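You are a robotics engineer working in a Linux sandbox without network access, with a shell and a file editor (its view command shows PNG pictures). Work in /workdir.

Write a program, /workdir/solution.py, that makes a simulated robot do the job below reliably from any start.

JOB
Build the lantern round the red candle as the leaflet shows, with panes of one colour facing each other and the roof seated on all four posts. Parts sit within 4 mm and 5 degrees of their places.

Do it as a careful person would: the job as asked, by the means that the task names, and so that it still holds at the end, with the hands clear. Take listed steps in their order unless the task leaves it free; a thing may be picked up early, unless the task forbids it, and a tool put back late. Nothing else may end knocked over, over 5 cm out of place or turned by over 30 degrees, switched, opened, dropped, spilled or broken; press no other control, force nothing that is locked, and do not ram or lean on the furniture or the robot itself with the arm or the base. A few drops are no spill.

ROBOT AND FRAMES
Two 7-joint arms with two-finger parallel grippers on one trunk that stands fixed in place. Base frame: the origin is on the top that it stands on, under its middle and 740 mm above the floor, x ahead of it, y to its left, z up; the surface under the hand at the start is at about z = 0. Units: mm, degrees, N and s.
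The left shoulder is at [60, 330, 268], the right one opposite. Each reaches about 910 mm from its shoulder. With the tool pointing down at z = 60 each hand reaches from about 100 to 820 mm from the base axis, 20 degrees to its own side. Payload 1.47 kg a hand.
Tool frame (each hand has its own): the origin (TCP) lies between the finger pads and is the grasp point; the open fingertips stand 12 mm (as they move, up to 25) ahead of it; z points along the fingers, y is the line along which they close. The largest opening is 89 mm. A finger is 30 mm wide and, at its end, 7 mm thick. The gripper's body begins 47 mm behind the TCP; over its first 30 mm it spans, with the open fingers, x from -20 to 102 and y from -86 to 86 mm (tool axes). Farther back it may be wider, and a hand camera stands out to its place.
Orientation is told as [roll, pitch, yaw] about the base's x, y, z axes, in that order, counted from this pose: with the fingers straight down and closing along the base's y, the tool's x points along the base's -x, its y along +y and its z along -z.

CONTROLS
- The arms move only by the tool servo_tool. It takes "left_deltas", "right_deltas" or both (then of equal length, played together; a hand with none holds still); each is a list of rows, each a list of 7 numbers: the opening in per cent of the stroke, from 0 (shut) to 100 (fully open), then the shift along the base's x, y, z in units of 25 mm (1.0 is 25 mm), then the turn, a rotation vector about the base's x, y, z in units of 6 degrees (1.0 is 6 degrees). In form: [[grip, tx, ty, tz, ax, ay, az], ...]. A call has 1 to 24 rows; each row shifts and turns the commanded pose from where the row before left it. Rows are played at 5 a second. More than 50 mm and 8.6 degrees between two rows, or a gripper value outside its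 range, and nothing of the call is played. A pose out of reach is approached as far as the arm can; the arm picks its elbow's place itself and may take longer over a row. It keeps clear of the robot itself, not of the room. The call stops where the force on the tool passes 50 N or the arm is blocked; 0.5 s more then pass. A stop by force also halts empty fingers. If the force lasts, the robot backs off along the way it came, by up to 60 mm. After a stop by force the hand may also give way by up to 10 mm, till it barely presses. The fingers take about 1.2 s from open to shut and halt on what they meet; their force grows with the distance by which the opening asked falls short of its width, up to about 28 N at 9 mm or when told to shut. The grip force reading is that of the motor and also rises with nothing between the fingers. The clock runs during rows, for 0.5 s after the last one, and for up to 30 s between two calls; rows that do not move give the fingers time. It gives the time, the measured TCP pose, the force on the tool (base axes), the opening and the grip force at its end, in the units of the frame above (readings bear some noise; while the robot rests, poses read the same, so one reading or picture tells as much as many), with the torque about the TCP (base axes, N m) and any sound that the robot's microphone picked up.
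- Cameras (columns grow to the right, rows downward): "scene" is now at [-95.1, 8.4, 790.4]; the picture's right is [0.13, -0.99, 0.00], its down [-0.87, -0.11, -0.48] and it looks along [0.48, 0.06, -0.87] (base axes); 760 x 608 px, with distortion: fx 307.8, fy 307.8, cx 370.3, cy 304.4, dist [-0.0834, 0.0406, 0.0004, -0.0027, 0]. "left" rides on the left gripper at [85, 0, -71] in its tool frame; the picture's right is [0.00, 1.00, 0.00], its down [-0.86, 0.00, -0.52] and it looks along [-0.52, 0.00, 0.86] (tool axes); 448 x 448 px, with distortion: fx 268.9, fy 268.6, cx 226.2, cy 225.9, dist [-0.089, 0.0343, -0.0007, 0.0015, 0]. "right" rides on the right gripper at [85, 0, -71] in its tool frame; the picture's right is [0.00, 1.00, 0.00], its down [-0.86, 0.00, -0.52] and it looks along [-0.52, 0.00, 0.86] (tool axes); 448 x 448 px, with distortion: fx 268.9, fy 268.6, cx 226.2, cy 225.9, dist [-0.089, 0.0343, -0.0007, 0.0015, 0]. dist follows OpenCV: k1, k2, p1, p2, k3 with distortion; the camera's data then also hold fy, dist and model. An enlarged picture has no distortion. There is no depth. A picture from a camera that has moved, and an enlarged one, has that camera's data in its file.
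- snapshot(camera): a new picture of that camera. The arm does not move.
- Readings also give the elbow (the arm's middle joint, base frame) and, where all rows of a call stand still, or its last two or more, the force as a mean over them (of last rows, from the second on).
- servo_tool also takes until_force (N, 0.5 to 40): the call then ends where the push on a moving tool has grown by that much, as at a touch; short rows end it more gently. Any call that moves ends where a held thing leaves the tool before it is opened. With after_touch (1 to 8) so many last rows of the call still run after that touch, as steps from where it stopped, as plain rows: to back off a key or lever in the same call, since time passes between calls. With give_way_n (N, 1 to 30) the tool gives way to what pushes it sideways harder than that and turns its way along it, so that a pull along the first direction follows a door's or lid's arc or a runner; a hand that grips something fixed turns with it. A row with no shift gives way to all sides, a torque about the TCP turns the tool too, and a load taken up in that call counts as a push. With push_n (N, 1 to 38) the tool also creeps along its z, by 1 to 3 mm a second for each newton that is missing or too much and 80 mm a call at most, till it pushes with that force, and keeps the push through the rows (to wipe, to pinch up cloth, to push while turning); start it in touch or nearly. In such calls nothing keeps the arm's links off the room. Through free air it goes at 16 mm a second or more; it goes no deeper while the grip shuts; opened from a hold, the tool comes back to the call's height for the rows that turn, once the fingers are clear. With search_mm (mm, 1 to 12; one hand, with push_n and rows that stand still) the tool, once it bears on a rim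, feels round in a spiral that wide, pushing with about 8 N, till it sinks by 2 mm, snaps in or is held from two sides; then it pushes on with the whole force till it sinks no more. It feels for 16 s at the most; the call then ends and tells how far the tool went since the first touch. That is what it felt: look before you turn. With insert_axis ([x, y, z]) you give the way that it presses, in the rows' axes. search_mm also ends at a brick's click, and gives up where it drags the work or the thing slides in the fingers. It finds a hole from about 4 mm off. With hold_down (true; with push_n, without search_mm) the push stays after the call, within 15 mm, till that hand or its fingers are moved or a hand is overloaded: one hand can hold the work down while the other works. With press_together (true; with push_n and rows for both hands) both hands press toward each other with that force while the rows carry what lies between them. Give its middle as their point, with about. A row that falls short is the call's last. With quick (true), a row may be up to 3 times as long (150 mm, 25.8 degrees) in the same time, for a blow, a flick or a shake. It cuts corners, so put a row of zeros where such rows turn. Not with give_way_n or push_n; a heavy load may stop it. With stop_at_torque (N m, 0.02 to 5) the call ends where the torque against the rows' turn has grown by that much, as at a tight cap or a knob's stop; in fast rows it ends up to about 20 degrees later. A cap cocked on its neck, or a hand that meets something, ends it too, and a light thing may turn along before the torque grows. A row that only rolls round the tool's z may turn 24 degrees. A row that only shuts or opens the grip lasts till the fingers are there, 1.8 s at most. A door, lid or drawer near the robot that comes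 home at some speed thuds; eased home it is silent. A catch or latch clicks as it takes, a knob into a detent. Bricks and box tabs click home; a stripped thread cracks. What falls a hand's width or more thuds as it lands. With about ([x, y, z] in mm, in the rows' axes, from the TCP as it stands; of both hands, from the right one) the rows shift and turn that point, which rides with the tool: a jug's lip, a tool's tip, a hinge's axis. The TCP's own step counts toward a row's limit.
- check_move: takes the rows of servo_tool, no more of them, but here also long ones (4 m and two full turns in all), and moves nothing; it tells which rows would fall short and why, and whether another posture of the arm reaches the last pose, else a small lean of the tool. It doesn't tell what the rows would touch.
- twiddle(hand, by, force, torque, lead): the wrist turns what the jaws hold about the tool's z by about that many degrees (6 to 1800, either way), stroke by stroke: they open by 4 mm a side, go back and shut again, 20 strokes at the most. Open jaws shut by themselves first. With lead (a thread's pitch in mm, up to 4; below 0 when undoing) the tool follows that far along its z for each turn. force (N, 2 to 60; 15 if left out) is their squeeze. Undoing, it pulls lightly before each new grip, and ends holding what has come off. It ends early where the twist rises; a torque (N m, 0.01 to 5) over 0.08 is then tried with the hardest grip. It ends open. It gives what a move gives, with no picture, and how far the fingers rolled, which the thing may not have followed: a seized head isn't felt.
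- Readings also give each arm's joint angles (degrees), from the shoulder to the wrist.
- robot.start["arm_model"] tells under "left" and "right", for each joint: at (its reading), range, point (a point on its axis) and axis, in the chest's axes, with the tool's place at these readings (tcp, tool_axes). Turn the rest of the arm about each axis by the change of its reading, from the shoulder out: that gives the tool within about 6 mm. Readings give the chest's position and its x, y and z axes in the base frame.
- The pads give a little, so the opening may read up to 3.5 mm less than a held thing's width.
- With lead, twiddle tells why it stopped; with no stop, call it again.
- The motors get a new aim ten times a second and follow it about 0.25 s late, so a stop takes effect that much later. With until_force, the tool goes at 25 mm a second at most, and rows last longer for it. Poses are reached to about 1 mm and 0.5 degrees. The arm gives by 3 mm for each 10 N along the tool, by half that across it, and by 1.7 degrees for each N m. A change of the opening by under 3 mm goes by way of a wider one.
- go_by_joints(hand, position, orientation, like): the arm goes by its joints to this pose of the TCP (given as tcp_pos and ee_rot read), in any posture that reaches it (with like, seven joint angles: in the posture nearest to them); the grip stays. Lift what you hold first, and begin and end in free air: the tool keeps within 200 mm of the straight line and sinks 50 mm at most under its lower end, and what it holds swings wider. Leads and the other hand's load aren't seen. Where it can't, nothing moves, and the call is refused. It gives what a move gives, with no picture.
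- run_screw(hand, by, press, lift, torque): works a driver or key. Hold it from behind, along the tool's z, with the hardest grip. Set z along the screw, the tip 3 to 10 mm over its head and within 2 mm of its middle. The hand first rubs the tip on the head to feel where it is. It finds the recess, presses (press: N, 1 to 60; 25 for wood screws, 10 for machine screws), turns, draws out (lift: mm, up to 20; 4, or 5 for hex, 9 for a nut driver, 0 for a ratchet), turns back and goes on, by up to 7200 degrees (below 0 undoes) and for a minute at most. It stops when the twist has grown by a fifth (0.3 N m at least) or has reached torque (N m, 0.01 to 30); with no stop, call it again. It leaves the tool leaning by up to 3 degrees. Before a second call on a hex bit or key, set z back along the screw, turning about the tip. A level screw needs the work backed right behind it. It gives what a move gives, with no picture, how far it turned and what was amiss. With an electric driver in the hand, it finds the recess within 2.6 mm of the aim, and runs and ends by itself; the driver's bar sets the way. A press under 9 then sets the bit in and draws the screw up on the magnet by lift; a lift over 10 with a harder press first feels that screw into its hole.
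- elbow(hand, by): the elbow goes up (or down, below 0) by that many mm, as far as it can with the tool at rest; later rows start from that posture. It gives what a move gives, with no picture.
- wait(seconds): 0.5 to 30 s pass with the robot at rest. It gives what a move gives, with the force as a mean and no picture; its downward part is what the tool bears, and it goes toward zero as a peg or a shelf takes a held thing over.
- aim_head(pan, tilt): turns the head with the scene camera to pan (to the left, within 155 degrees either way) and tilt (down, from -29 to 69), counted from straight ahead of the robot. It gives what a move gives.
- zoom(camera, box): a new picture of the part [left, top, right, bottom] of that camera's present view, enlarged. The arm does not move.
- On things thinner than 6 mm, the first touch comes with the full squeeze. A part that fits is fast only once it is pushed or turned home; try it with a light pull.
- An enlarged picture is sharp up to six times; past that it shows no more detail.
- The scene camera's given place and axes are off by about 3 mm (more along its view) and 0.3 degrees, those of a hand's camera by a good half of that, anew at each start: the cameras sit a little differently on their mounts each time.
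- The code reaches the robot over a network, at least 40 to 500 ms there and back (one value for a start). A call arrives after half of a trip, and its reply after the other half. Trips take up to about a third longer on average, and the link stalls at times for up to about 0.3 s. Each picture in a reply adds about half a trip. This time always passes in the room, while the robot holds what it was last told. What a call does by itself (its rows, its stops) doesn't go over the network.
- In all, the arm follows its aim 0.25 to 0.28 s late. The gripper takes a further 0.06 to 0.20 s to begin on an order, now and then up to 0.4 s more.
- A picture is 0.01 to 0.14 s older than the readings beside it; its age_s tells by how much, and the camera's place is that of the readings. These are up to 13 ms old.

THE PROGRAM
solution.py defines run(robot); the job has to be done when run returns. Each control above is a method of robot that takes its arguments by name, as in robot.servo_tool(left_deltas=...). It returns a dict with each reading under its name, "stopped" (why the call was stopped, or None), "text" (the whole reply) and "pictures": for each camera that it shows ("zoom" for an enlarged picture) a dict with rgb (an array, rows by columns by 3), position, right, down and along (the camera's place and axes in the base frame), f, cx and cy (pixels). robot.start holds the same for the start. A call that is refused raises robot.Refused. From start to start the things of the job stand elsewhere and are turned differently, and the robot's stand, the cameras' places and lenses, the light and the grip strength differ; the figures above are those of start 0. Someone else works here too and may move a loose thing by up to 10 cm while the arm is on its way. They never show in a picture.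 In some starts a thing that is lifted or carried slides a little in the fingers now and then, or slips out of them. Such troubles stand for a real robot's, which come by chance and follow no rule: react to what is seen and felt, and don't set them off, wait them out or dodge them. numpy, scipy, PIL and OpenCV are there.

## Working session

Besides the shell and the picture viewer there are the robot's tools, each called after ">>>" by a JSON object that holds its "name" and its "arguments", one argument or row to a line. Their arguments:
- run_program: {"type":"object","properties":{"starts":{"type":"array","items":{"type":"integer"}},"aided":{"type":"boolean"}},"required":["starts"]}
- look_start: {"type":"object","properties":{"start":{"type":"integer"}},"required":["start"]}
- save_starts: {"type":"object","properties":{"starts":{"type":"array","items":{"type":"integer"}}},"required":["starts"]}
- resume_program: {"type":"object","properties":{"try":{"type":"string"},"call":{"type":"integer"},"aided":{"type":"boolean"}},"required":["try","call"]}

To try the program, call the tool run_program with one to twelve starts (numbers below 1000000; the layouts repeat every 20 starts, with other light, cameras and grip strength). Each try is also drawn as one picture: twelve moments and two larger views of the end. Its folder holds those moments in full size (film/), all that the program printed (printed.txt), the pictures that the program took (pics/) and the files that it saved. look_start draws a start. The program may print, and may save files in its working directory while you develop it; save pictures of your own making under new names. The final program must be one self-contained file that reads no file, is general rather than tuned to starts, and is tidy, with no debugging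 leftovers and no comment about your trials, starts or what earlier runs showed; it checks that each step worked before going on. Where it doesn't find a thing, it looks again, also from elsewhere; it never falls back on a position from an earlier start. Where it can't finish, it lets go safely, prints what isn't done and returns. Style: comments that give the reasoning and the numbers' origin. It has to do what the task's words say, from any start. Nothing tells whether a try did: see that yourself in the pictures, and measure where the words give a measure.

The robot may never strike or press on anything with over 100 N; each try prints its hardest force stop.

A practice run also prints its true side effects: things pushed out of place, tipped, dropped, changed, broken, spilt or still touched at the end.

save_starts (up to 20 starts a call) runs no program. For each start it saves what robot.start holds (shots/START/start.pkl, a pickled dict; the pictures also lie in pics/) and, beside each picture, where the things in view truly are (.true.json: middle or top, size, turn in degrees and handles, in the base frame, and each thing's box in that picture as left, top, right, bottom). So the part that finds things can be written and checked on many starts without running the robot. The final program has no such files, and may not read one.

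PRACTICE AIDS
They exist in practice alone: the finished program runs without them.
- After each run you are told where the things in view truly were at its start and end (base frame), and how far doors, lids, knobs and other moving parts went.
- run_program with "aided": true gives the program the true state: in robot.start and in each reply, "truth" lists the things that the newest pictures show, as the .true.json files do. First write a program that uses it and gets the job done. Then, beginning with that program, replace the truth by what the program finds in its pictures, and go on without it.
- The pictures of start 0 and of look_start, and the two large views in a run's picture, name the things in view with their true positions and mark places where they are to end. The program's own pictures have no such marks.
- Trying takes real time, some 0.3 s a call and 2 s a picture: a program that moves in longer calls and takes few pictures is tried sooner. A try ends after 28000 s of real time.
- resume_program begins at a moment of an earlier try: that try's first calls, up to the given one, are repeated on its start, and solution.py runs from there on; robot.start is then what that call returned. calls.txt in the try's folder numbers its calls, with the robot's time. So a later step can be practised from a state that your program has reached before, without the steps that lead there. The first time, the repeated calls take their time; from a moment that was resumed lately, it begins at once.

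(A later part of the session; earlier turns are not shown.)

```bash
cd /workdir; cat src/30_vision.py
```

```text
# ----------------------------------------------------------------------------------------------
# Seeing: colour finds a part roughly, its edges give the pose.
# ----------------------------------------------------------------------------------------------

class Lens:
    """A camera's geometry. `mount` corrects its stated pose; `blockers` are boxes known to stand
    in its way."""

    def __init__(self, picture, mount=np.eye(4), blockers=()):
        self.stated = pose(picture["position"])
        axes = np.array([picture["right"], picture["down"], picture["along"]], float).T
        self.stated[:3, :3] = Rotation.from_matrix(axes).as_matrix()
        self.frame = self.stated @ mount
        self.focal = np.array([picture["f"], picture.get("fy", picture["f"])], float)
        self.centre = np.array([picture["cx"], picture["cy"]], float)
        self.dist = np.array(picture.get("dist", np.zeros(5)), float)
        self.size = np.array(np.shape(picture["rgb"])[1::-1])
        self.blockers = list(blockers)

    def project(self, points):
        q = apply(inv(self.frame), points)
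        x, y = np.moveaxis(np.clip(q[..., :2] / np.maximum(q[..., 2:], 1.0), -3, 3), -1, 0)
        k1, k2, p1, p2, k3 = self.dist
        r2 = x * x + y * y
        radial = 1 + r2 * (k1 + r2 * (k2 + r2 * k3))
        bent = np.stack([x * radial + 2 * p1 * x * y + p2 * (r2 + 2 * x * x),
                         y * radial + 2 * p2 * x * y + p1 * (r2 + 2 * y * y)], -1)
        return bent * self.focal + self.centre

    def point_at(self, pixel, z):
        """Where the line of sight through a pixel reaches the height z; None if it doesn't."""
        flat = ((np.asarray(pixel, float) - self.centre) / self.focal).reshape(1, 1, 2)
        ray = self.frame[:3, :3] @ [*cv2.undistortPoints(flat, np.eye(3), self.dist).ravel(), 1]
        if ray[2] > -0.2 or z > self.frame[2, 3]:
            return None
        return at(self.frame) + ray * (z - self.frame[2, 3]) / ray[2]

    def shows(self, points, blockers=(), border=3):
        pixels = self.project(points)
        seen = ((pixels > border) & (pixels < self.size - 1 - border)).all(1)
        for box in [*self.blockers, *blockers]:
            seen &= ~box.hides(at(self.frame), points)
        return seen

    def box_round(self, points):
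        """A zoom box that holds the points, with the picture's proportions. Beyond six times a
        zoom shows no more."""
        pixels = self.project(points).clip(0, self.size)
        share = np.clip(((np.ptp(pixels, axis=0) + 8) / self.size).max(), 1 / 6, 1)
        size = self.size * share
        corner = ((pixels.min(0) + pixels.max(0) - size) / 2).clip(0, self.size - size)
        return [int(n) for n in (*corner, *(corner + size))]


class View(Lens):
    """A picture. `white` is the table's colour in its camera."""

    def __init__(self, picture, mount=np.eye(4), blockers=(), white=None):
        super().__init__(picture, mount, blockers)
        self.rgb = cv2.GaussianBlur(np.asarray(picture["rgb"], np.float32), (0, 0), 0.7)
        self.white = self.table_colour() if white is None else white
        self.masks = {}

    def sample(self, image, pixels):
        pixels = pixels.astype(np.float32)
        return cv2.remap(image, pixels[..., 0], pixels[..., 1], cv2.INTER_LINEAR,
                         borderMode=cv2.BORDER_REPLICATE)

    def table_colour(self):
        """The light grey table is most of what lies in front of the robot."""
        grid = np.mgrid[0:600:12, -500:500:12, 0:1].reshape(3, -1).T
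        grid = grid[self.shows(grid)]
        colours = self.sample(self.rgb, self.project(grid)[None])[0] if len(grid) > 200 \
            else self.rgb[::4, ::4].reshape(-1, 3)
        grey = colours[np.ptp(colours, axis=1) < 0.25 * colours.max(1)]
        return np.median(grey[grey.sum(1) >= np.median(grey.sum(1))], 0)

    def tint(self, rgb):
        """Hue, saturation and brightness against the table. They come from the logarithms of
        red to green and green to blue, which shade and exposure leave alone."""
        r, g, b = np.moveaxis((rgb + 2) / self.white, -1, 0)
        warm, yellow = np.log(r / g), np.log(g / b)
        return np.degrees(np.arctan2(yellow, warm)), np.hypot(warm, yellow), (r + g + b) / 3

    def tint_at(self, points):
        return np.median(self.tint(self.sample(self.rgb, self.project(points)[None])[0]), 1)

    def mask(self, paint):
        """Where a paint shows. Measured hue and saturation: candle 0 and 0.6 to 1, roof 39 and
        0.7, wood 55 and 0.4, amber pane 44 and 0.3; the foot is 0.4 times as bright as the table."""
        if not self.masks:
            hue, strength, light = self.tint(self.rgb)
            self.masks = {
                "red": (abs(hue) < 18) & (strength > 0.4),
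                "copper": (abs(hue - 37) < 11) & (strength > 0.5),
                "wood": (abs(hue - 59) < 13) & (strength > 0.22),
                "amber": (abs(hue - 47) < 17) & (strength > 0.15) & (strength < 0.5),
                "dark": (light < 0.6) & ((strength < 0.15) | (abs(wrap(hue + 125)) < 60)),
            }
        return self.masks[paint].astype(np.float32)


def outline(view, solids, origin, size):
    """Convex solids drawn into a window of the picture."""
    image = np.zeros(size[::-1], np.uint8)
    for corners in solids:
        pixels = np.round((view.project(corners) - origin) * 8).astype(np.int32)
        cv2.fillConvexPoly(image, cv2.convexHull(pixels), 1, shift=3)
    return image


def overlap(view, mask, shape, T, slack):
    """Slides the part's outline over a mask by up to `slack` mm. Gives the best score (the share
    of paint inside less that in a band around it, 1 at best) and the pose there."""
    middle = shape.corners(T).mean(0)
    scale = view.focal[0] / max(apply(inv(view.frame), middle)[2], 50)
    band, play = max(2, round(9 * scale)), round(slack * scale)
    pixels = view.project(shape.corners(T))
    origin = np.floor(pixels.min(0)).astype(int) - band - 1
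    size = np.ceil(pixels.max(0)).astype(int) + band + 2 - origin
    if size.max() > view.size.max():
        return 0.0, T
    inside = outline(view, [apply(T, s) for s in shape.solids], origin, size)
    load = outline(view, [box.moved(T).corners() for box in shape.load], origin, size)
    ring = cv2.dilate(inside, np.ones((2 * band + 1,) * 2, np.uint8)) * (1 - inside) * (1 - load)
    inside = inside * (1 - 0.7 * load)
    template = np.float32(inside / max(inside.sum(), 1) - ring / max(ring.sum(), 1))
    window = cv2.warpAffine(mask, np.float32(np.c_[np.eye(2), play - origin]),
                            tuple(int(n) for n in size + 2 * play))
    _, score, _, best = cv2.minMaxLoc(cv2.matchTemplate(window, template, cv2.TM_CCORR))
    moved = view.point_at(view.project(middle) + best - play, middle[2])
    return (0.0, T) if moved is None else (score, shifted(T, moved - middle))


def seeds(view, mask, z, extent):
    """Places to start from: the middle of each patch of paint, and a grid over those that are
    so large that the part may have run together with something else."""
    _, labels, stats, centres = cv2.connectedComponentsWithStats(
        cv2.morphologyEx(mask.astype(np.uint8), cv2.MORPH_CLOSE, np.ones((3, 3), np.uint8)))
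    grid = np.mgrid[-200:750:60, -700:701:60, 0:1].reshape(3, -1).T + Z * z
    grid = grid[view.shows(grid)]
    under = labels[tuple(view.project(grid).round().astype(int).T[::-1])]
    for label in range(1, len(stats)):
        area, seed = stats[label, cv2.CC_STAT_AREA], view.point_at(centres[label], z)
        far = norm(seed - at(view.frame)) if seed is not None else 1000
        share = area * (far / view.focal[0]) ** 2 / extent[:2].prod()
        if share > 2.5:
            yield from grid[under == label][::1 + (under == label).sum() // 60]
        if 0.1 < share < 12 and seed is not None and -250 < seed[0] < 800 and abs(seed[1]) < 750:
            yield seed


def spot(view, shape, rest, paint=None, least=0.35):
    """Rough poses where the paint has the outline of the part, the likeliest first. `rest` is
    its pose when it lies at the origin with no turn."""
    mask = view.mask(paint or shape.paint)
    corners = shape.corners(rest)
    middle, extent = corners.mean(0), np.ptp(corners, axis=0)
    period = shape.period if tilt_of(rest) < 1 else 180
    found = []
    for seed in seeds(view, mask, middle[2], extent):
        score, T = max((overlap(view, mask, shape, pose(seed, yaw) @ shifted(rest, -middle), 70)
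                        for yaw in np.arange(0, period, 10)), key=lambda r: r[0])
        if score < 0.6 * least:
            continue
        for change in (6, 3, 1.5):
            pivot = pose(shape.corners(T).mean(0))
            score, T = max((overlap(view, mask, shape, pivot @ pose(yaw=a) @ inv(pivot) @ T, 12)
                            for a in (0, -change, change)), key=lambda r: r[0])
        if score > least:
            found.append((score, T))
    found.sort(key=lambda r: -r[0])
    return [T for i, (_, T) in enumerate(found) if all(apart(T, U) > 15 for _, U in found[:i])]


class Edges:
    """The edges that a part at a pose should show in a view, and the picture across each."""

    STEP = 0.5           # pixels between samples across an edge
    FAINT = 0.02         # contrast per pixel that counts half; the grain is a fifth of it

    def __init__(self, shape, T, view, blockers, spread):
        point, tangent, a, b = np.split(shape.samples[:, :12], 4, axis=1)
        bevel, smooth = shape.samples[:, 12:13], shape.samples[:, 13] > 0
        sight = unit(apply(inv(T), at(view.frame)) - point)
        faces = np.c_[(sight * a).sum(1), (sight * b).sum(1)]
        rim = faces.min(1) <= 0
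        out = unit(np.cross(tangent, sight))
        out *= np.where((out * (a + b)).sum(1) < 0, -1, 1)[:, None]
        # A rounded edge shows its outline a little inside the sharp one.
        point = point + bevel * (np.where(rim[:, None], out, unit(a + b)) - a - b)
        keep = (faces.max(1) > 0) & (rim | ~smooth) & view.shows(apply(T, point), blockers)
        if len(shape.boxes) > 1:
            for box in shape.placed(T, -4.5):
                keep &= ~box.hides(at(view.frame), apply(T, point))
        self.count = keep.sum()
        if not self.count:
            return
        point, tangent, out, rim, smooth = (n[keep] for n in (point, tangent, out, rim, smooth))
        # How surely each should show: less so between two faces of one colour, on a curved
        # face's shiny flank, in the shade along the table, and behind what stands on the part.
        place = apply(T, point)
        self.due = np.where(rim & ~smooth & (place[:, 2] > 5), 1.0, shape.inner)
        for box in shape.load:
            self.due[box.moved(T).hides(at(view.frame), place)] = 0.1
        self.pixel = view.project(apply(T, point))
        along = unit(view.project(apply(T, point + 0.1 * tangent)) - self.pixel)
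        outward = view.project(apply(T, point + out)) - self.pixel
        self.normal = np.c_[-along[:, 1], along[:, 0]]
        self.normal *= np.where((outward * self.normal).sum(1) < 0, -1, 1)[:, None]
        self.scale = norm(outward)
        # How far each edge moves across itself for a step in each of the six pose numbers.
        self.slope = np.stack([((view.project(apply(T @ step(d), point)) - self.pixel)
                                * self.normal).sum(1) * 20 for d in np.eye(6) / 20], 1)
        reach = int(np.clip(2.5 * norm(self.slope * spread).max() + 5, 0, 110))
        self.offsets = np.arange(-reach, reach + 0.1, self.STEP)
        line = self.pixel[:, None] + self.normal[:, None] * self.offsets[None, :, None]
        colour = np.mean([view.sample(view.rgb, line + along[:, None] * d) for d in (-1, 0, 1)], 0)
        change = norm(ndimage.gaussian_filter1d(colour, 1.2, axis=1, order=1)) / self.STEP / 1.73
        before, after = np.roll(change, 1, 1), np.roll(change, -1, 1)
        self.where = self.offsets + self.STEP * np.clip(
            (after - before) / (2 * (2 * change - before - after) + 1e-9), -0.5, 0.5)
        contrast = change / (colour.mean(2) + 20)
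        self.weight = contrast ** 2 / (contrast ** 2 + self.FAINT ** 2)
        self.weight *= (change > before) & (change >= after)
        # The weak echo that sharpening leaves beside a strong edge is no edge.
        self.weight *= change > 0.3 * ndimage.maximum_filter1d(change, 17, axis=1)
        self.weight *= ((line > 0) & (line < view.size - 1)).all(2)
        self.plain = self.weight.copy()
        if shape.paint:
            painted = view.sample(view.mask(shape.paint), line)
            inner = np.maximum(np.roll(painted, 4, 1), np.roll(painted, 7, 1))
            outer = np.roll(painted, -6, 1)
            # Shade or a pane in front may dull the paint, so it is no more than a preference.
            self.weight *= (0.4 + 0.6 * inner) * np.where(rim[:, None], 1 - 0.3 * outer,
                                                          0.5 + 0.25 * outer)

    def scores(self, steps, width):
        """How well the edges agree with the picture for many small changes of the pose."""
        cells = 2 * round(width / self.STEP / 2) + 1
        field = ndimage.maximum_filter1d(self.weight, cells, axis=1, mode="constant")
        field = ndimage.uniform_filter1d(field, cells, axis=1, mode="constant")
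        index = np.round((steps @ self.slope.T - self.offsets[0]) / self.STEP).astype(int)
        return field[np.arange(self.count), index.clip(0, len(self.offsets) - 1)].sum(1)

    def nearest(self, width):
        """For each point: how far off its edge in the picture is, how much it counts, and how
        clear it is whatever its colour."""
        best = (self.weight * np.exp(-0.5 * (self.offsets / width) ** 2)).argmax(1)
        rows = np.arange(self.count)
        return self.where[rows, best], self.weight[rows, best], self.plain[rows, best]


# support: the share of the expected edge points that were found; cov: of the six pose numbers.
Fit = namedtuple("Fit", "pose support count cov")


def fit(shape, guess, views, spread, blockers=()):
    """The pose near `guess` at which the part's edges lie on those in the pictures. `spread` says
    how far each of the six pose numbers (in the part's own axes) may be off; 0 holds it fixed."""
    spread = np.maximum(np.array(spread, float), 1e-4)

    def measure(T, reach):
        return [e for e in (Edges(shape, T, v, blockers, reach) for v in views) if e.count]

    # Parallel edges make many false matches, so the whole range is sampled first, and then ever
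    # closer round the best samples.
    edges = measure(guess, spread)
    if not edges:
        return Fit(guess, 0.0, 0, np.diag(spread ** 2))
    random = np.random.default_rng(0)
    best = np.zeros((1, 6))
    for share in (1, 0.4, 0.2, 0.1, 0.05):
        steps = best[random.integers(len(best), size=2000)]
        steps = np.r_[best, steps + random.normal(size=steps.shape) * spread * share]
        score = sum(e.scores(steps, max(1.5, 0.3 * share * np.median(norm(e.slope * spread))))
                    for e in edges) - ((steps / spread) ** 2).sum(1) / 4
        best = steps[np.argsort(-score)[:30]]
    T = guess @ step(best[0])
    for width in (3, 2, 1.2, 1.2):
        edges = measure(T, 0 * spread)
        if not edges:
            return Fit(guess, 0.0, 0, np.diag(spread ** 2))
        off, clear, plain = np.concatenate([e.nearest(width) for e in edges], 1)
        slope = np.vstack([e.slope for e in edges])
        slack = 0.7 + 0.12 * np.concatenate([e.scale for e in edges])
        change, drift = np.zeros(6), unstep(inv(guess) @ T)
        for _ in range(5):
            rest = (off - slope @ change) / slack
            # Neighbouring points share their errors, so each counts for less than it might.
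            weight = 2 * clear / slack ** 2 / (1 + (rest * 1.8 / width) ** 2) ** 2
            cov = inv(slope.T @ (slope * weight[:, None]) + np.diag(spread ** -2))
            change = cov @ (slope.T @ (weight * off) - drift / spread ** 2)
        T = T @ step(change)
    due = np.concatenate([e.due for e in edges])
    return Fit(T, np.average((abs(rest) < 1) & (plain > 0.25), weights=due), len(rest), cov)


def groove_turn(post, views, blockers=()):
    """The post's pose, turned so that its grooves face +x and +y; None if the notches in its top
    aren't plain to see."""
    marks = np.zeros(4)
    for side in range(4):
        found = [Edges(GROOVE, post @ pose(yaw=90 * side), v, blockers, np.zeros(6)) for v in views]
        clear = [clear * (abs(off) < 1 + 0.4 * e.scale)
                 for e in found if e.count for off, clear, _ in [e.nearest(1 + 0.4 * e.scale.mean())]]
        marks[side] = np.concatenate(clear).mean() if clear else 0
    pairs = marks + np.roll(marks, -1)
    second, first = np.argsort(pairs)[-2:]
    return post @ pose(yaw=90 * first) if pairs[first] - pairs[second] > 0.2 else None


def calibrate(sightings, foot):
    """The correction to a hand camera's stated pose that lets all its sightings (view, fit) of
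    the foot agree on one foot flat on the table. Gives it, the foot and the worst misfit."""
    # Readings of the hand's place are good to 0.15 mm; the mount is off by 2 mm and 0.2 degrees.
    jitter = np.diag(np.square([0.15, 0.15, 0.2, 0.04, 0.04, 0.04]))
    mount_spread = np.array([2, 2, 2, 0.25, 0.25, 0.25])
    whiten = [inv(np.linalg.cholesky(found.cov + jitter)) for _, found in sightings]

    def misfits(p):
        place = pose([p[0], p[1], 0], p[2])
        return np.array([w @ unstep(inv(view.stated @ step(p[3:]) @ inv(view.frame) @ found.pose)
                                    @ place) for (view, found), w in zip(sightings, whiten)])

    p = least_squares(lambda p: np.r_[misfits(p).ravel(), p[3:] / mount_spread],
                      np.r_[at(foot)[:2], yaw_of(foot), np.zeros(6)], loss="soft_l1", f_scale=2).x
    return step(p[3:]), pose([p[0], p[1], 0], p[2]), abs(misfits(p)).max()
```

```bash
cd /workdir; cat src/40_arm.py
```

```text
# ----------------------------------------------------------------------------------------------
# The arms. A hand's pose is the TCP with the axes that ee_rot tells: for a hand that points down,
# z is up, the fingers close along y and the camera stands out toward -x.
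# ----------------------------------------------------------------------------------------------

class Trouble(Exception):
    """A step went wrong; a new look may mend it."""


class Slipped(Trouble):
    """The part has left the fingers."""

    def __init__(self, shape, place):
        super().__init__(f"the {NAMES[shape]} has slipped out of the fingers")
        self.shape, self.place = shape, place


STROKE = 89.0
SHOULDER_HEIGHT = 268.0
WRIST = 247.0                            # from the TCP back to the last bend, by the arm's model
FREE, LOADED, SLOW = 40.0, 24.0, 6.0     # mm a row: empty hand, with a part, close to things

# Where the hand is to be, and its yaw counted on through full turns, which the wrist cares about.
Stop = namedtuple("Stop", "pose yaw")


def tip_length(opening):
    """How far the fingertips stand ahead of the TCP: they come forward as they shut."""
    return 25 - 13 * (opening / STROKE) ** 2


def finger_boxes(opening):
    """The two fingers first, then their thicker roots and the links that carry them."""
    gap, tip = opening / 2, tip_length(opening)
    return [Box.between([-x, side * (gap + near), low], [x, side * (gap + far), high])
            for x, near, far, low, high in ((15.5, 0, 8.5, -tip, 38 - tip),
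                                            (16.5, 3, 15, 14 - tip, 42 - tip),
                                            (20, 5, 32, 34 - tip, 50), (20, 5, 44, 47, 80))
            for side in (-1, 1)]


# The gripper's housing and the wrist, the camera on its stalk, and the mast that bears the head.
HAND_BODY = [Box.between([-40, -56, 50], [40, 56, 170]), Box.between([-52, -52, 170], [52, 52, 330])]
HAND_CAMERA = Box.between([-103, -18, 47], [-40, 18, 130])
MAST = Box.between([-30, -30, 0], [45, 30, 700])


def rows_between(start, goal, opening, stride, degrees=8.0, ease=False):
    """servo_tool rows along the straight line between two stops."""
    shift = at(goal.pose) - at(start.pose)
    spin = goal.yaw - start.yaw
    lean = [Rotation.from_matrix((pose(yaw=-s.yaw) @ s.pose)[:3, :3]) for s in (start, goal)]
    tilt = (lean[0].inv() * lean[1]).as_rotvec()
    angle = abs(spin) + np.degrees(norm(tilt))
    count = int(np.ceil(max(norm(shift) / stride, angle / degrees, 1e-3)))
    # Half rows at both ends spare a held part the jerk.
    shares = np.r_[0.5, np.ones(count), 0.5] if ease and count > 1 else np.ones(count)
    marks = np.r_[0, np.cumsum(shares)] / shares.sum()
    turns = [Rotation.from_euler("z", start.yaw + spin * m, degrees=True) * lean[0]
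             * Rotation.from_rotvec(tilt * m) for m in marks]
    # Any turn at all scatters the hand's angles anew, so none is asked where none is needed.
    return [[100 * opening / STROKE, *(shift * share / 25),
             *((b * a.inv()).as_rotvec(degrees=True) / 6 * (angle > 0.02))]
            for share, a, b in zip(np.diff(marks), turns, turns[1:])]


class Arm:
    def __init__(self, robot, side):
        self.robot, self.side = robot, side
        self.sign = 1 if side == "left" else -1
        self.shoulder = np.array([60.0, 330.0 * self.sign, 0.0])      # seen from above
        self.partner = None
        self.opening = STROKE
        self.yaw = 0.0
        self.read(robot.start)
        self.yaw += 360 * round((self.easy_yaw(self.pose) + self.sign * self.joints[6] - self.yaw)
                                / 360)
        self.aim = at(self.pose)           # where the commanded pose is believed to be
        self.shape = self.hold = None      # what the fingers hold, and its pose in the hand
        self.held_width = 0.0
        picture = robot.start["pictures"][side]
        self.lens, self.white = Lens(picture), View(picture).white
        self.camera = inv(self.pose) @ self.lens.stated
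        self.mount = np.eye(4)
        self.calibrated = False

    def read(self, reply):
        self.pose = pose(reply[self.side + "_tcp_pos"])
        self.pose[:3, :3] = Rotation.from_euler("xyz", reply[self.side + "_ee_rot"],
                                                degrees=True).as_matrix()
        self.yaw += wrap(yaw_of(self.pose) - self.yaw)
        self.width = reply[self.side + "_gripper_width"]
        self.joints = reply[self.side + "_joint angles"]
        self.elbow = np.array(reply[self.side + "_elbow"], float)
        self.force = np.array(reply.get(self.side + "_mean force",
                                        reply[self.side + "_contact_force"]), float)

    def hand(self):
        return [box.moved(self.pose) for box in finger_boxes(self.width + 0.6) + HAND_BODY]

    def limbs(self):
        """Boxes round the column, the shoulder's housing, the upper arm and the forearm."""
        base = pose(self.shoulder, -self.sign * self.joints[0])
        return [Box.between([-65, -65, 0], [65, 65, 200]).moved(base),
                Box.between([-65, -110, 200], [65, 110, 335]).moved(base),
                Box.along(self.shoulder + SHOULDER_HEIGHT * Z, self.elbow, 70),
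                Box.along(self.elbow, apply(self.pose, WRIST * Z), 60)]

    def bearing(self, T):
        """The direction and the distance of a pose from the shoulder."""
        x, y, _ = at(T) - self.shoulder
        return np.degrees(np.arctan2(y, x)), np.hypot(x, y)

    def easy_yaw(self, T):
        """The yaw that leaves the last joint in the middle of its range at this place."""
        return self.bearing(T @ pose(WRIST * Z))[0] + 180 * self.sign

    def stop(self, T, near=None):
        """A stop at the pose, wound up as nearly as can be to the yaw `near` (or the present)."""
        near = self.yaw if near is None else near
        return Stop(T, near + wrap(yaw_of(T) - near))

    def stretch(self, T):
        """From the shoulder to the end of the forearm, which is 76 mm short of the hand's axis.
        By the arm's model the elbow allows 135 to 645 mm."""
        wrist = T @ pose(WRIST * Z)
        return np.hypot(self.bearing(wrist)[1] - 76, wrist[2, 3] - SHOULDER_HEIGHT)

    def windings(self, T):
        """The stops at a pose that the joints may allow; the elbow's swing helps the last one."""
        if tilt_of(T) > 80 or not 130 < self.stretch(T) < 650:
            return []
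        easy = self.easy_yaw(T)
        stops = [self.stop(T, easy + full) for full in (-360, 0, 360)]
        return [stop for stop in stops if abs(stop.yaw - easy) < 195]

    def strain(self, stop, coming=None):
        """How awkward a stop is for the wrist and the elbow, coming from a yaw."""
        stretch = self.stretch(stop.pose)
        return (3 * max(0, abs(stop.yaw - self.easy_yaw(stop.pose)) - 130) + 2 * tilt_of(stop.pose)
                + max(0, stretch - 450) + 3 * max(0, 185 - stretch)
                + (0 if coming is None else 0.15 * abs(stop.yaw - coming)))

    def here(self):
        return Stop(shifted(self.pose, self.aim - at(self.pose)), self.yaw)

    def part(self):
        return self.pose @ self.hold

    def tip(self):
        """The middle of the held part's lower end."""
        return apply(self.part(), -LENGTH[self.shape] * Z)

    # -- moving

    def play(self, rows, **options):
        """Plays rows. Gives why they were stopped, or None."""
        for first in range(0, len(rows), 24):
            some = np.array(rows[first:first + 24], float)
            reply = self.robot.servo_tool(**{self.side + "_deltas": some.tolist()}, **options)
            self.yaw += 6 * some[:, 6].sum() * (not reply["stopped"])
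            self.read(reply)
            # Each move ends about 0.5 mm off by chance and up to 2 mm off by the way it came; a
            # reading is trusted in part, so that the chance share isn't chased.
            self.aim += 25 * some[:, 1:4].sum(0)
            miss = at(self.pose) - self.aim
            self.aim += miss if reply["stopped"] or norm(miss) > 4 else 0.6 * miss
            if self.shape and (self.width < 0.5 * self.held_width
                               or "left the tool" in (reply["stopped"] or "")):
                shape, self.shape = self.shape, None
                raise Slipped(shape, at(self.pose))
            if reply["stopped"]:
                return reply["stopped"]
        return None

    def move(self, *goals, stride=None):
        """Through poses or stops, where nothing should be in the way."""
        rows, last = [], self.here()
        for goal in goals:
            goal = goal if isinstance(goal, Stop) else self.stop(goal, last.yaw)
            rows += rows_between(last, goal, self.opening,
                                 stride or (LOADED if self.shape else FREE), ease=bool(self.shape))
            last = goal
        stopped = self.play(rows)
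        if not stopped and norm(at(self.pose) - at(last.pose)) > 8:
            stopped = self.play(rows_between(self.here(), last, self.opening, LOADED, 4))
        if stopped or norm(at(self.pose) - at(last.pose)) > 8:
            raise Trouble(f"the {self.side} arm fell short ({stopped})")

    def shift_to(self, position, stride=None):
        self.move(shifted(self.pose, position - at(self.pose)), stride=stride)

    def feel_to(self, position, force=3.0, stride=1.2):
        """A straight move that ends at a touch. True if it did. The arm gives 0.3 mm a newton and
        stops 0.25 s late, so rows of 1.2 mm add some 5 N to the force asked for."""
        goal = Stop(shifted(self.pose, position - at(self.pose)), self.yaw)
        return bool(self.play(rows_between(self.here(), goal, self.opening, stride),
                              until_force=force))

    def grip(self, opening):
        if opening > 0:
            self.shape = None
        self.opening = opening
        self.play([[100 * opening / STROKE, 0, 0, 0, 0, 0, 0]] * 3)

    def reaches(self, stops):
        """Whether the arm can go through the stops, clear of itself and within its joints."""
        for stride, degrees in ((250, 90), (2000, 170)):
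            rows = [row for a, b in zip([self.here()] + stops, stops)
                    for row in rows_between(a, b, STROKE, stride, degrees)]
            if len(rows) <= 24:
                break
        try:
            reply = self.robot.check_move(**{self.side + "_deltas": np.array(rows).tolist()})
        except self.robot.Refused:
            return False
        return "fall short" not in reply["text"]

    def crossing(self, start, goal, height, bulge):
        """Stops from `start` up to the height, across, and down to `goal`. The way across swings
        round the shoulder; `bulge` draws it toward that radius."""
        (a0, r0), (a1, r1) = self.bearing(start.pose), self.bearing(goal.pose)
        z0, z1 = (max(height, s.pose[2, 3]) for s in (start, goal))
        stops = [Stop(at_height(start.pose, z0), start.yaw)] if z0 > start.pose[2, 3] + 1 else []
        legs = max(int(abs(a1 - a0) // 35) + 1, 3 if bulge else 1)
        lean = [unstep(pose(yaw=-s.yaw) @ s.pose)[3:] for s in (start, goal)]
        for m in np.arange(1, legs) / legs:
            radius, yaw = bulge or r0 + (r1 - r0) * m, start.yaw + (goal.yaw - start.yaw) * m
            place = apply(pose(self.shoulder, a0 + (a1 - a0) * m), [radius, 0, z0 + (z1 - z0) * m])
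            stops.append(Stop(pose(place, yaw) @ turn(lean[0] + (lean[1] - lean[0]) * m, 1), yaw))
        stops.append(Stop(at_height(goal.pose, z1), goal.yaw))
        return stops + [goal] * bool(z1 > goal.pose[2, 3] + 1)

    def route(self, *legs):
        """The stops of a way through legs (stop, height to cross at) that the arm can go, or
        None."""
        for bulge in (None, 215, 340, 150):
            stops = [self.here()]
            for goal, height in legs:
                far = apart(stops[-1].pose, goal.pose) > 120
                stops += self.crossing(stops[-1], goal, height, bulge if far else None)
            if self.reaches(stops[1:]):
                return stops[1:]
        return None

    def travel(self, goal, height):
        stops = self.route((goal, height))
        if stops is None:
            raise Trouble(f"the {self.side} arm finds no way to {at(goal.pose).round()}")
        self.move(*stops)

    # -- looking

    def look(self, points=None):
        """A picture from the hand's camera, enlarged to the points."""
        self.lens.frame = self.pose @ self.camera @ self.mount
        if points is None:
            picture = self.robot.snapshot(camera=self.side)["pictures"][self.side]
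        else:
            box = self.lens.box_round(points)
            picture = self.robot.zoom(camera=self.side, box=box)["pictures"]["zoom"]
        return View(picture, self.mount, self.robot_boxes(), self.white)

    def robot_boxes(self):
        return [MAST] + [box for arm in (self, self.partner) for box in arm.hand() + arm.limbs()]
```

```bash
cd /workdir; cat src/50_bench.py
```

```text
# ----------------------------------------------------------------------------------------------
# The bench: what stands where, and how to find out.
# ----------------------------------------------------------------------------------------------

CLEAR = 185.0            # fingertips and carried parts cross at this height, over the posts
FLAT = np.array([1, 1, 0, 0, 0, 1.0])      # the pose numbers that are free on a table

# Where the parts stand in their blocks.
SLOTS = {POST: [pose([x, 0, RACK_FLOOR + POST_LENGTH]) for x in POST_HOLES],
         PANE: [pose([x, 0, RACK_FLOOR + PANE_HEIGHT], 90) for x in PANE_SLOTS]}

# Where they belong on the foot, in the leaflet's order. The grooves of each post face its
# neighbours; pane i stands between the posts i and i + 1.
PLACES = {(CANDLE, 0): pose([0, 0, FOOT_TOP - RECESS_DEPTH + CANDLE_HEIGHT]),
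          **{(POST, i): pose(yaw=90 * i) @ pose([-SOCKET, -SOCKET, POST_TOP]) for i in range(4)},
          **{(PANE, i): pose(yaw=90 * i) @ pose([0, -SOCKET, FOOT_TOP + PANE_HEIGHT])
             for i in range(4)},
          (ROOF, 0): pose([0, 0, POST_TOP - ROOF_SOCKET_DEPTH + ROOF_HEIGHT])}


class Moved(Trouble):
    """Someone may have moved a thing."""

    def __init__(self, shape):
        super().__init__(f"the {NAMES[shape]} isn't where it was")
        self.shape = shape


def nearest_alike(T, like, period):
    """Of the poses of a symmetric part, the one that is turned most nearly as `like`."""
    return T @ pose(yaw=period * round(wrap(yaw_of(like) - yaw_of(T)) / period))


def around(shape, T, margin):
    return np.vstack([box.corners() for box in shape.placed(T, margin)])


def standing(shape, T):
    return at_height(upright(T), LENGTH.get(shape, 0))


class Bench:
    def __init__(self, robot):
        self.robot = robot
        self.arms = [Arm(robot, "left"), Arm(robot, "right")]
        self.busy = set(self.arms)         # the arms that aren't parked
        self.pan = robot.start["head pan, tilt"][0]
        self.overview = None               # the head's last whole picture
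        self.where = {}                    # the foot, the blocks and loose parts, as last seen
        self.stale = set()                 # those of them that have gone from there
        self.stock = {POST: [0, 1, 2, 3], PANE: [0, 1, 2, 3]}      # slots believed to be filled
        self.placed = {}                   # key of PLACES -> the part's pose on the foot
        self.colours = {}                  # key of a placed pane -> its colour

    @property
    def foot(self):
        return self.where[FOOT]

    def place(self, key):
        return self.foot @ PLACES[key]

    def in_rack(self, shape, slot):
        return self.where[RACKS[shape]] @ SLOTS[shape][slot]

    def built(self, arm=None, but=None):
        """Boxes for what is in the way of a look at the lantern: the parts on the foot and the
        one in the fingers. The dark foot shows through the panes, a post doesn't."""
        boxes = [box for key in self.placed if key != but and (but or key[0] is not PANE)
                 for box in key[0].placed(self.place(key), 0 if key[0] is PANE else 1)]
        if arm and arm.shape:
            boxes += arm.shape.placed(arm.part(), 0.2 if arm.shape is PANE else 1.5)
        return boxes

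    def things(self):
        """All that is known to be there, as (shape, pose)."""
        things = [(shape, T) for shape, T in self.where.items() if shape not in self.stale]
        things += [(shape, self.in_rack(shape, slot)) for shape, slots in self.stock.items()
                   if RACKS[shape] in self.where for slot in slots]
        return things + [(key[0], self.place(key)) for key in self.placed]

    # -- the arms' turns

    def cruise(self, arm):
        """The height at which the TCP crosses the table."""
        hang = LENGTH[arm.shape] - arm.hold[2, 3] if arm.shape else 25
        return hang + CLEAR + (50 if (ROOF, 0) in self.placed else 0)

    def park(self, arm):
        """Out at its own side, clear of the other arm and of the head's view."""
        home = pose([330, 470 * arm.sign, 390])
        easy = arm.easy_yaw(home)
        yaws = [np.clip(arm.yaw, easy - reach, easy + reach) for reach in (120, 60, 0)]
        stops = next(filter(None, (arm.route((Stop(home @ pose(yaw=yaw), yaw), 330))
                                   for yaw in yaws)), None)
        if stops is None:
            raise Trouble(f"the {arm.side} arm finds no way aside")
        arm.move(*stops)
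        self.busy.discard(arm)

    def use(self, arm):
        for other in self.busy - {arm}:
            self.park(other)
        self.busy.add(arm)

    def watch(self, T, height, ahead, yaws=None, arms=None):
        """Takes a hand `ahead` mm past a place, so that its camera is nearly over it. Gives the
        arm. `yaws` are the hand's turns to choose from."""
        for arm in arms or sorted(self.arms, key=lambda a: abs(a.bearing(T)[1] - 380)):
            self.use(arm)
            easy = arm.easy_yaw(T)
            now = np.clip(arm.yaw, easy - 150, easy + 150)
            choice = [now, *(easy + np.arange(-120, 121, 60))] if yaws is None else \
                [easy + wrap(yaw - easy) for yaw in yaws]
            for yaw in sorted(choice, key=lambda y: abs(y - now)):
                goal = pose(at(T) * [1, 1, 0], yaw) @ pose([ahead, 0, height])
                stops = arm.route((Stop(goal, yaw), self.cruise(arm)))
                if stops:
                    arm.move(*stops)
                    return arm
        raise Trouble(f"no hand can get over {at(T).round()}")

    # -- finding things

    def scene(self, points=None):
        """A picture from the head, enlarged to the points."""
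        if points is None:
            self.overview = View(self.robot.snapshot(camera="scene")["pictures"]["scene"])
            return self.overview
        box = self.overview.box_round(points)
        return View(self.robot.zoom(camera="scene", box=box)["pictures"]["zoom"],
                    white=self.overview.white)

    def aim_head(self, pan):
        self.robot.aim_head(pan=float(pan), tilt=62.0)
        self.pan = pan

    def lookouts(self):
        """Ways to take a picture of the table: from the head, turned this way and that, then
        from the hands, place by place."""
        for arm in self.arms:
            if arm in self.busy:
                self.park(arm)
        yield self.scene
        # The head sits behind its axis, so a pan shifts the viewpoint as well.
        for pan in (35, -35, 0):
            self.aim_head(pan)
            yield self.scene
        for arm in self.arms:
            for x, y in ((300, 480), (380, 260), (300, 60), (150, 170), (480, 450), (480, 60)):
                try:
                    self.watch(pose([x, y * arm.sign, 0]), 400, -20, arms=[arm])
                except Trouble:
                    continue
                yield arm.look

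    def recognise(self, shape, view, look):
        """Notes where the thing is, if it stands on the table in this view."""
        last = self.where.get(shape)
        for rough in spot(view, shape, standing(shape, np.eye(4)), least=0.25)[:3]:
            blockers = [box.moved(rough @ inv(last)) for box in self.built()] \
                if shape is FOOT and self.placed else []
            found = fit(shape, rough, [look(around(shape, rough, 15))], (3, 3, 3, 0.3, 0.3, 3),
                        blockers)
            # One block passes for the other with a support of up to 0.6.
            if found.support > (0.68 if shape in RACKS.values() else 0.6):
                T = standing(shape, found.pose)
                self.where[shape] = T if last is None else nearest_alike(T, last, shape.period)
                self.stale.discard(shape)
                return True
        return False

    def locate(self, shape):
        """Where a thing stands on the table; it is looked for if that isn't known."""
        if shape in self.stale or shape not in self.where:
            if not any(self.recognise(shape, look(), look) for look in self.lookouts()):
                raise Trouble(f"the {NAMES[shape]} is nowhere to be seen")
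        return self.where[shape]

    def refresh(self, arm, shape, spread=3.0, views=()):
        """A close look at a thing on the table from where the hand is."""
        guess = self.where[shape]
        views = [arm.look(around(shape, guess, 3 * spread)), *views]
        found = fit(shape, guess, views, FLAT * spread, self.built(arm) if shape is FOOT else [])
        if found.support < 0.5 or found.count < 25:
            raise Moved(shape)
        self.where[shape] = found.pose
        return found.pose

    def calibrate(self, arm):
        """Sights the foot from six sides and two heights, to learn how the camera sits. False if
        the arm can't get round it."""
        self.use(arm)
        easy = arm.easy_yaw(self.foot)
        sightings = []
        for yaw, offset in ((-85, (10, 40, 300)), (-85, (-20, -35, 210)), (0, (40, 35, 210)),
                            (0, (-40, -40, 300)), (85, (60, -30, 300)), (85, (0, 35, 210))):
            yaw = easy + yaw * arm.sign
            goal = pose(at(self.foot), yaw) @ pose(offset)
            stops = arm.route((Stop(goal, yaw), self.cruise(arm)))
            if stops is None:
                continue
            arm.move(*stops)
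            if not sightings:
                arm.white = arm.look().table_colour()
            view = arm.look(around(FOOT, self.foot, 18))
            first = fit(FOOT, self.foot, [view], (6, 6, 2, 0.3, 0.3, 3), self.built())
            found = fit(FOOT, first.pose, [view], (2, 2, 2, 1, 1, 1), self.built())
            if found.support < 0.55:
                raise Moved(FOOT)
            self.where[FOOT] = standing(FOOT, found.pose)
            sightings.append((view, found))
        if len(sightings) < 3:
            return False
        mount, foot, misfit = calibrate(sightings, self.foot)
        if misfit > 8:
            raise Moved(FOOT)
        arm.mount, arm.calibrated, self.where[FOOT] = mount, True, foot
        return True

    # -- posts and panes

    def sight_post(self, arm, guess, spread, blockers=()):
        """The pose of an upright post, grooves and all, or None."""
        view = arm.look(apply(guess, CORNERS * (12 + 2 * spread)))
        found = fit(POST, guess, [view], (spread, spread, 0.5, 0.5, 0.5, 2), blockers)
        return groove_turn(found.pose, [view], blockers) if found.support > 0.5 else None

    def measure_post(self, arm, corner):
        """Where the top of a post in the lantern is: it has half a millimetre of play."""
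        key = POST, corner
        view = arm.look(apply(self.place(key), CORNERS * 16))
        found = fit(POST, self.place(key), [view], (1, 1, 0.3, 0.4, 0.4, 1.5), self.built(arm, key))
        if found.support < 0.45:
            raise Trouble("a post isn't standing in its socket")
        self.placed[key] = inv(self.foot) @ found.pose
        return found.pose

    def read_panes(self, arm):
        """The colour of each pane in the block, by slot. From over the block's middle no pane
        covers another."""
        poses = [self.in_rack(PANE, slot) for slot in range(4)]
        view = arm.look(np.vstack([around(PANE, T, 8) for T in poses]))
        block = PANE_RACK.placed(self.where[PANE_RACK], -0.3)
        colours = {}
        for slot, T in enumerate(poses):
            # A pane leans by 2 degrees either way; halfway up, its face shows whichever it is.
            support = max(fit(PANE, T @ pose(-109 * Z) @ turn(X, lean) @ pose(109 * Z), [view],
                              (1, 0.5, 0.3, 0.3, 0.3, 0.5), block).support for lean in (-2, 2))
            _, tint, _ = view.tint_at(apply(T, np.linspace([-32, 0, -53], [32, 0, -53], 17)))
            _, _, light = view.tint_at(apply(T, np.linspace([-32, 0, -98], [32, 0, -98], 17)))
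            # An empty slot is under 0.25 times as bright as the table, a filled one over 0.37.
            # Amber has a saturation over 0.28, frosted under 0.11.
            if support > 0.4 and light > 0.3:
                colours[slot] = "amber" if tint > 0.18 else "frosted"
        return colours
```

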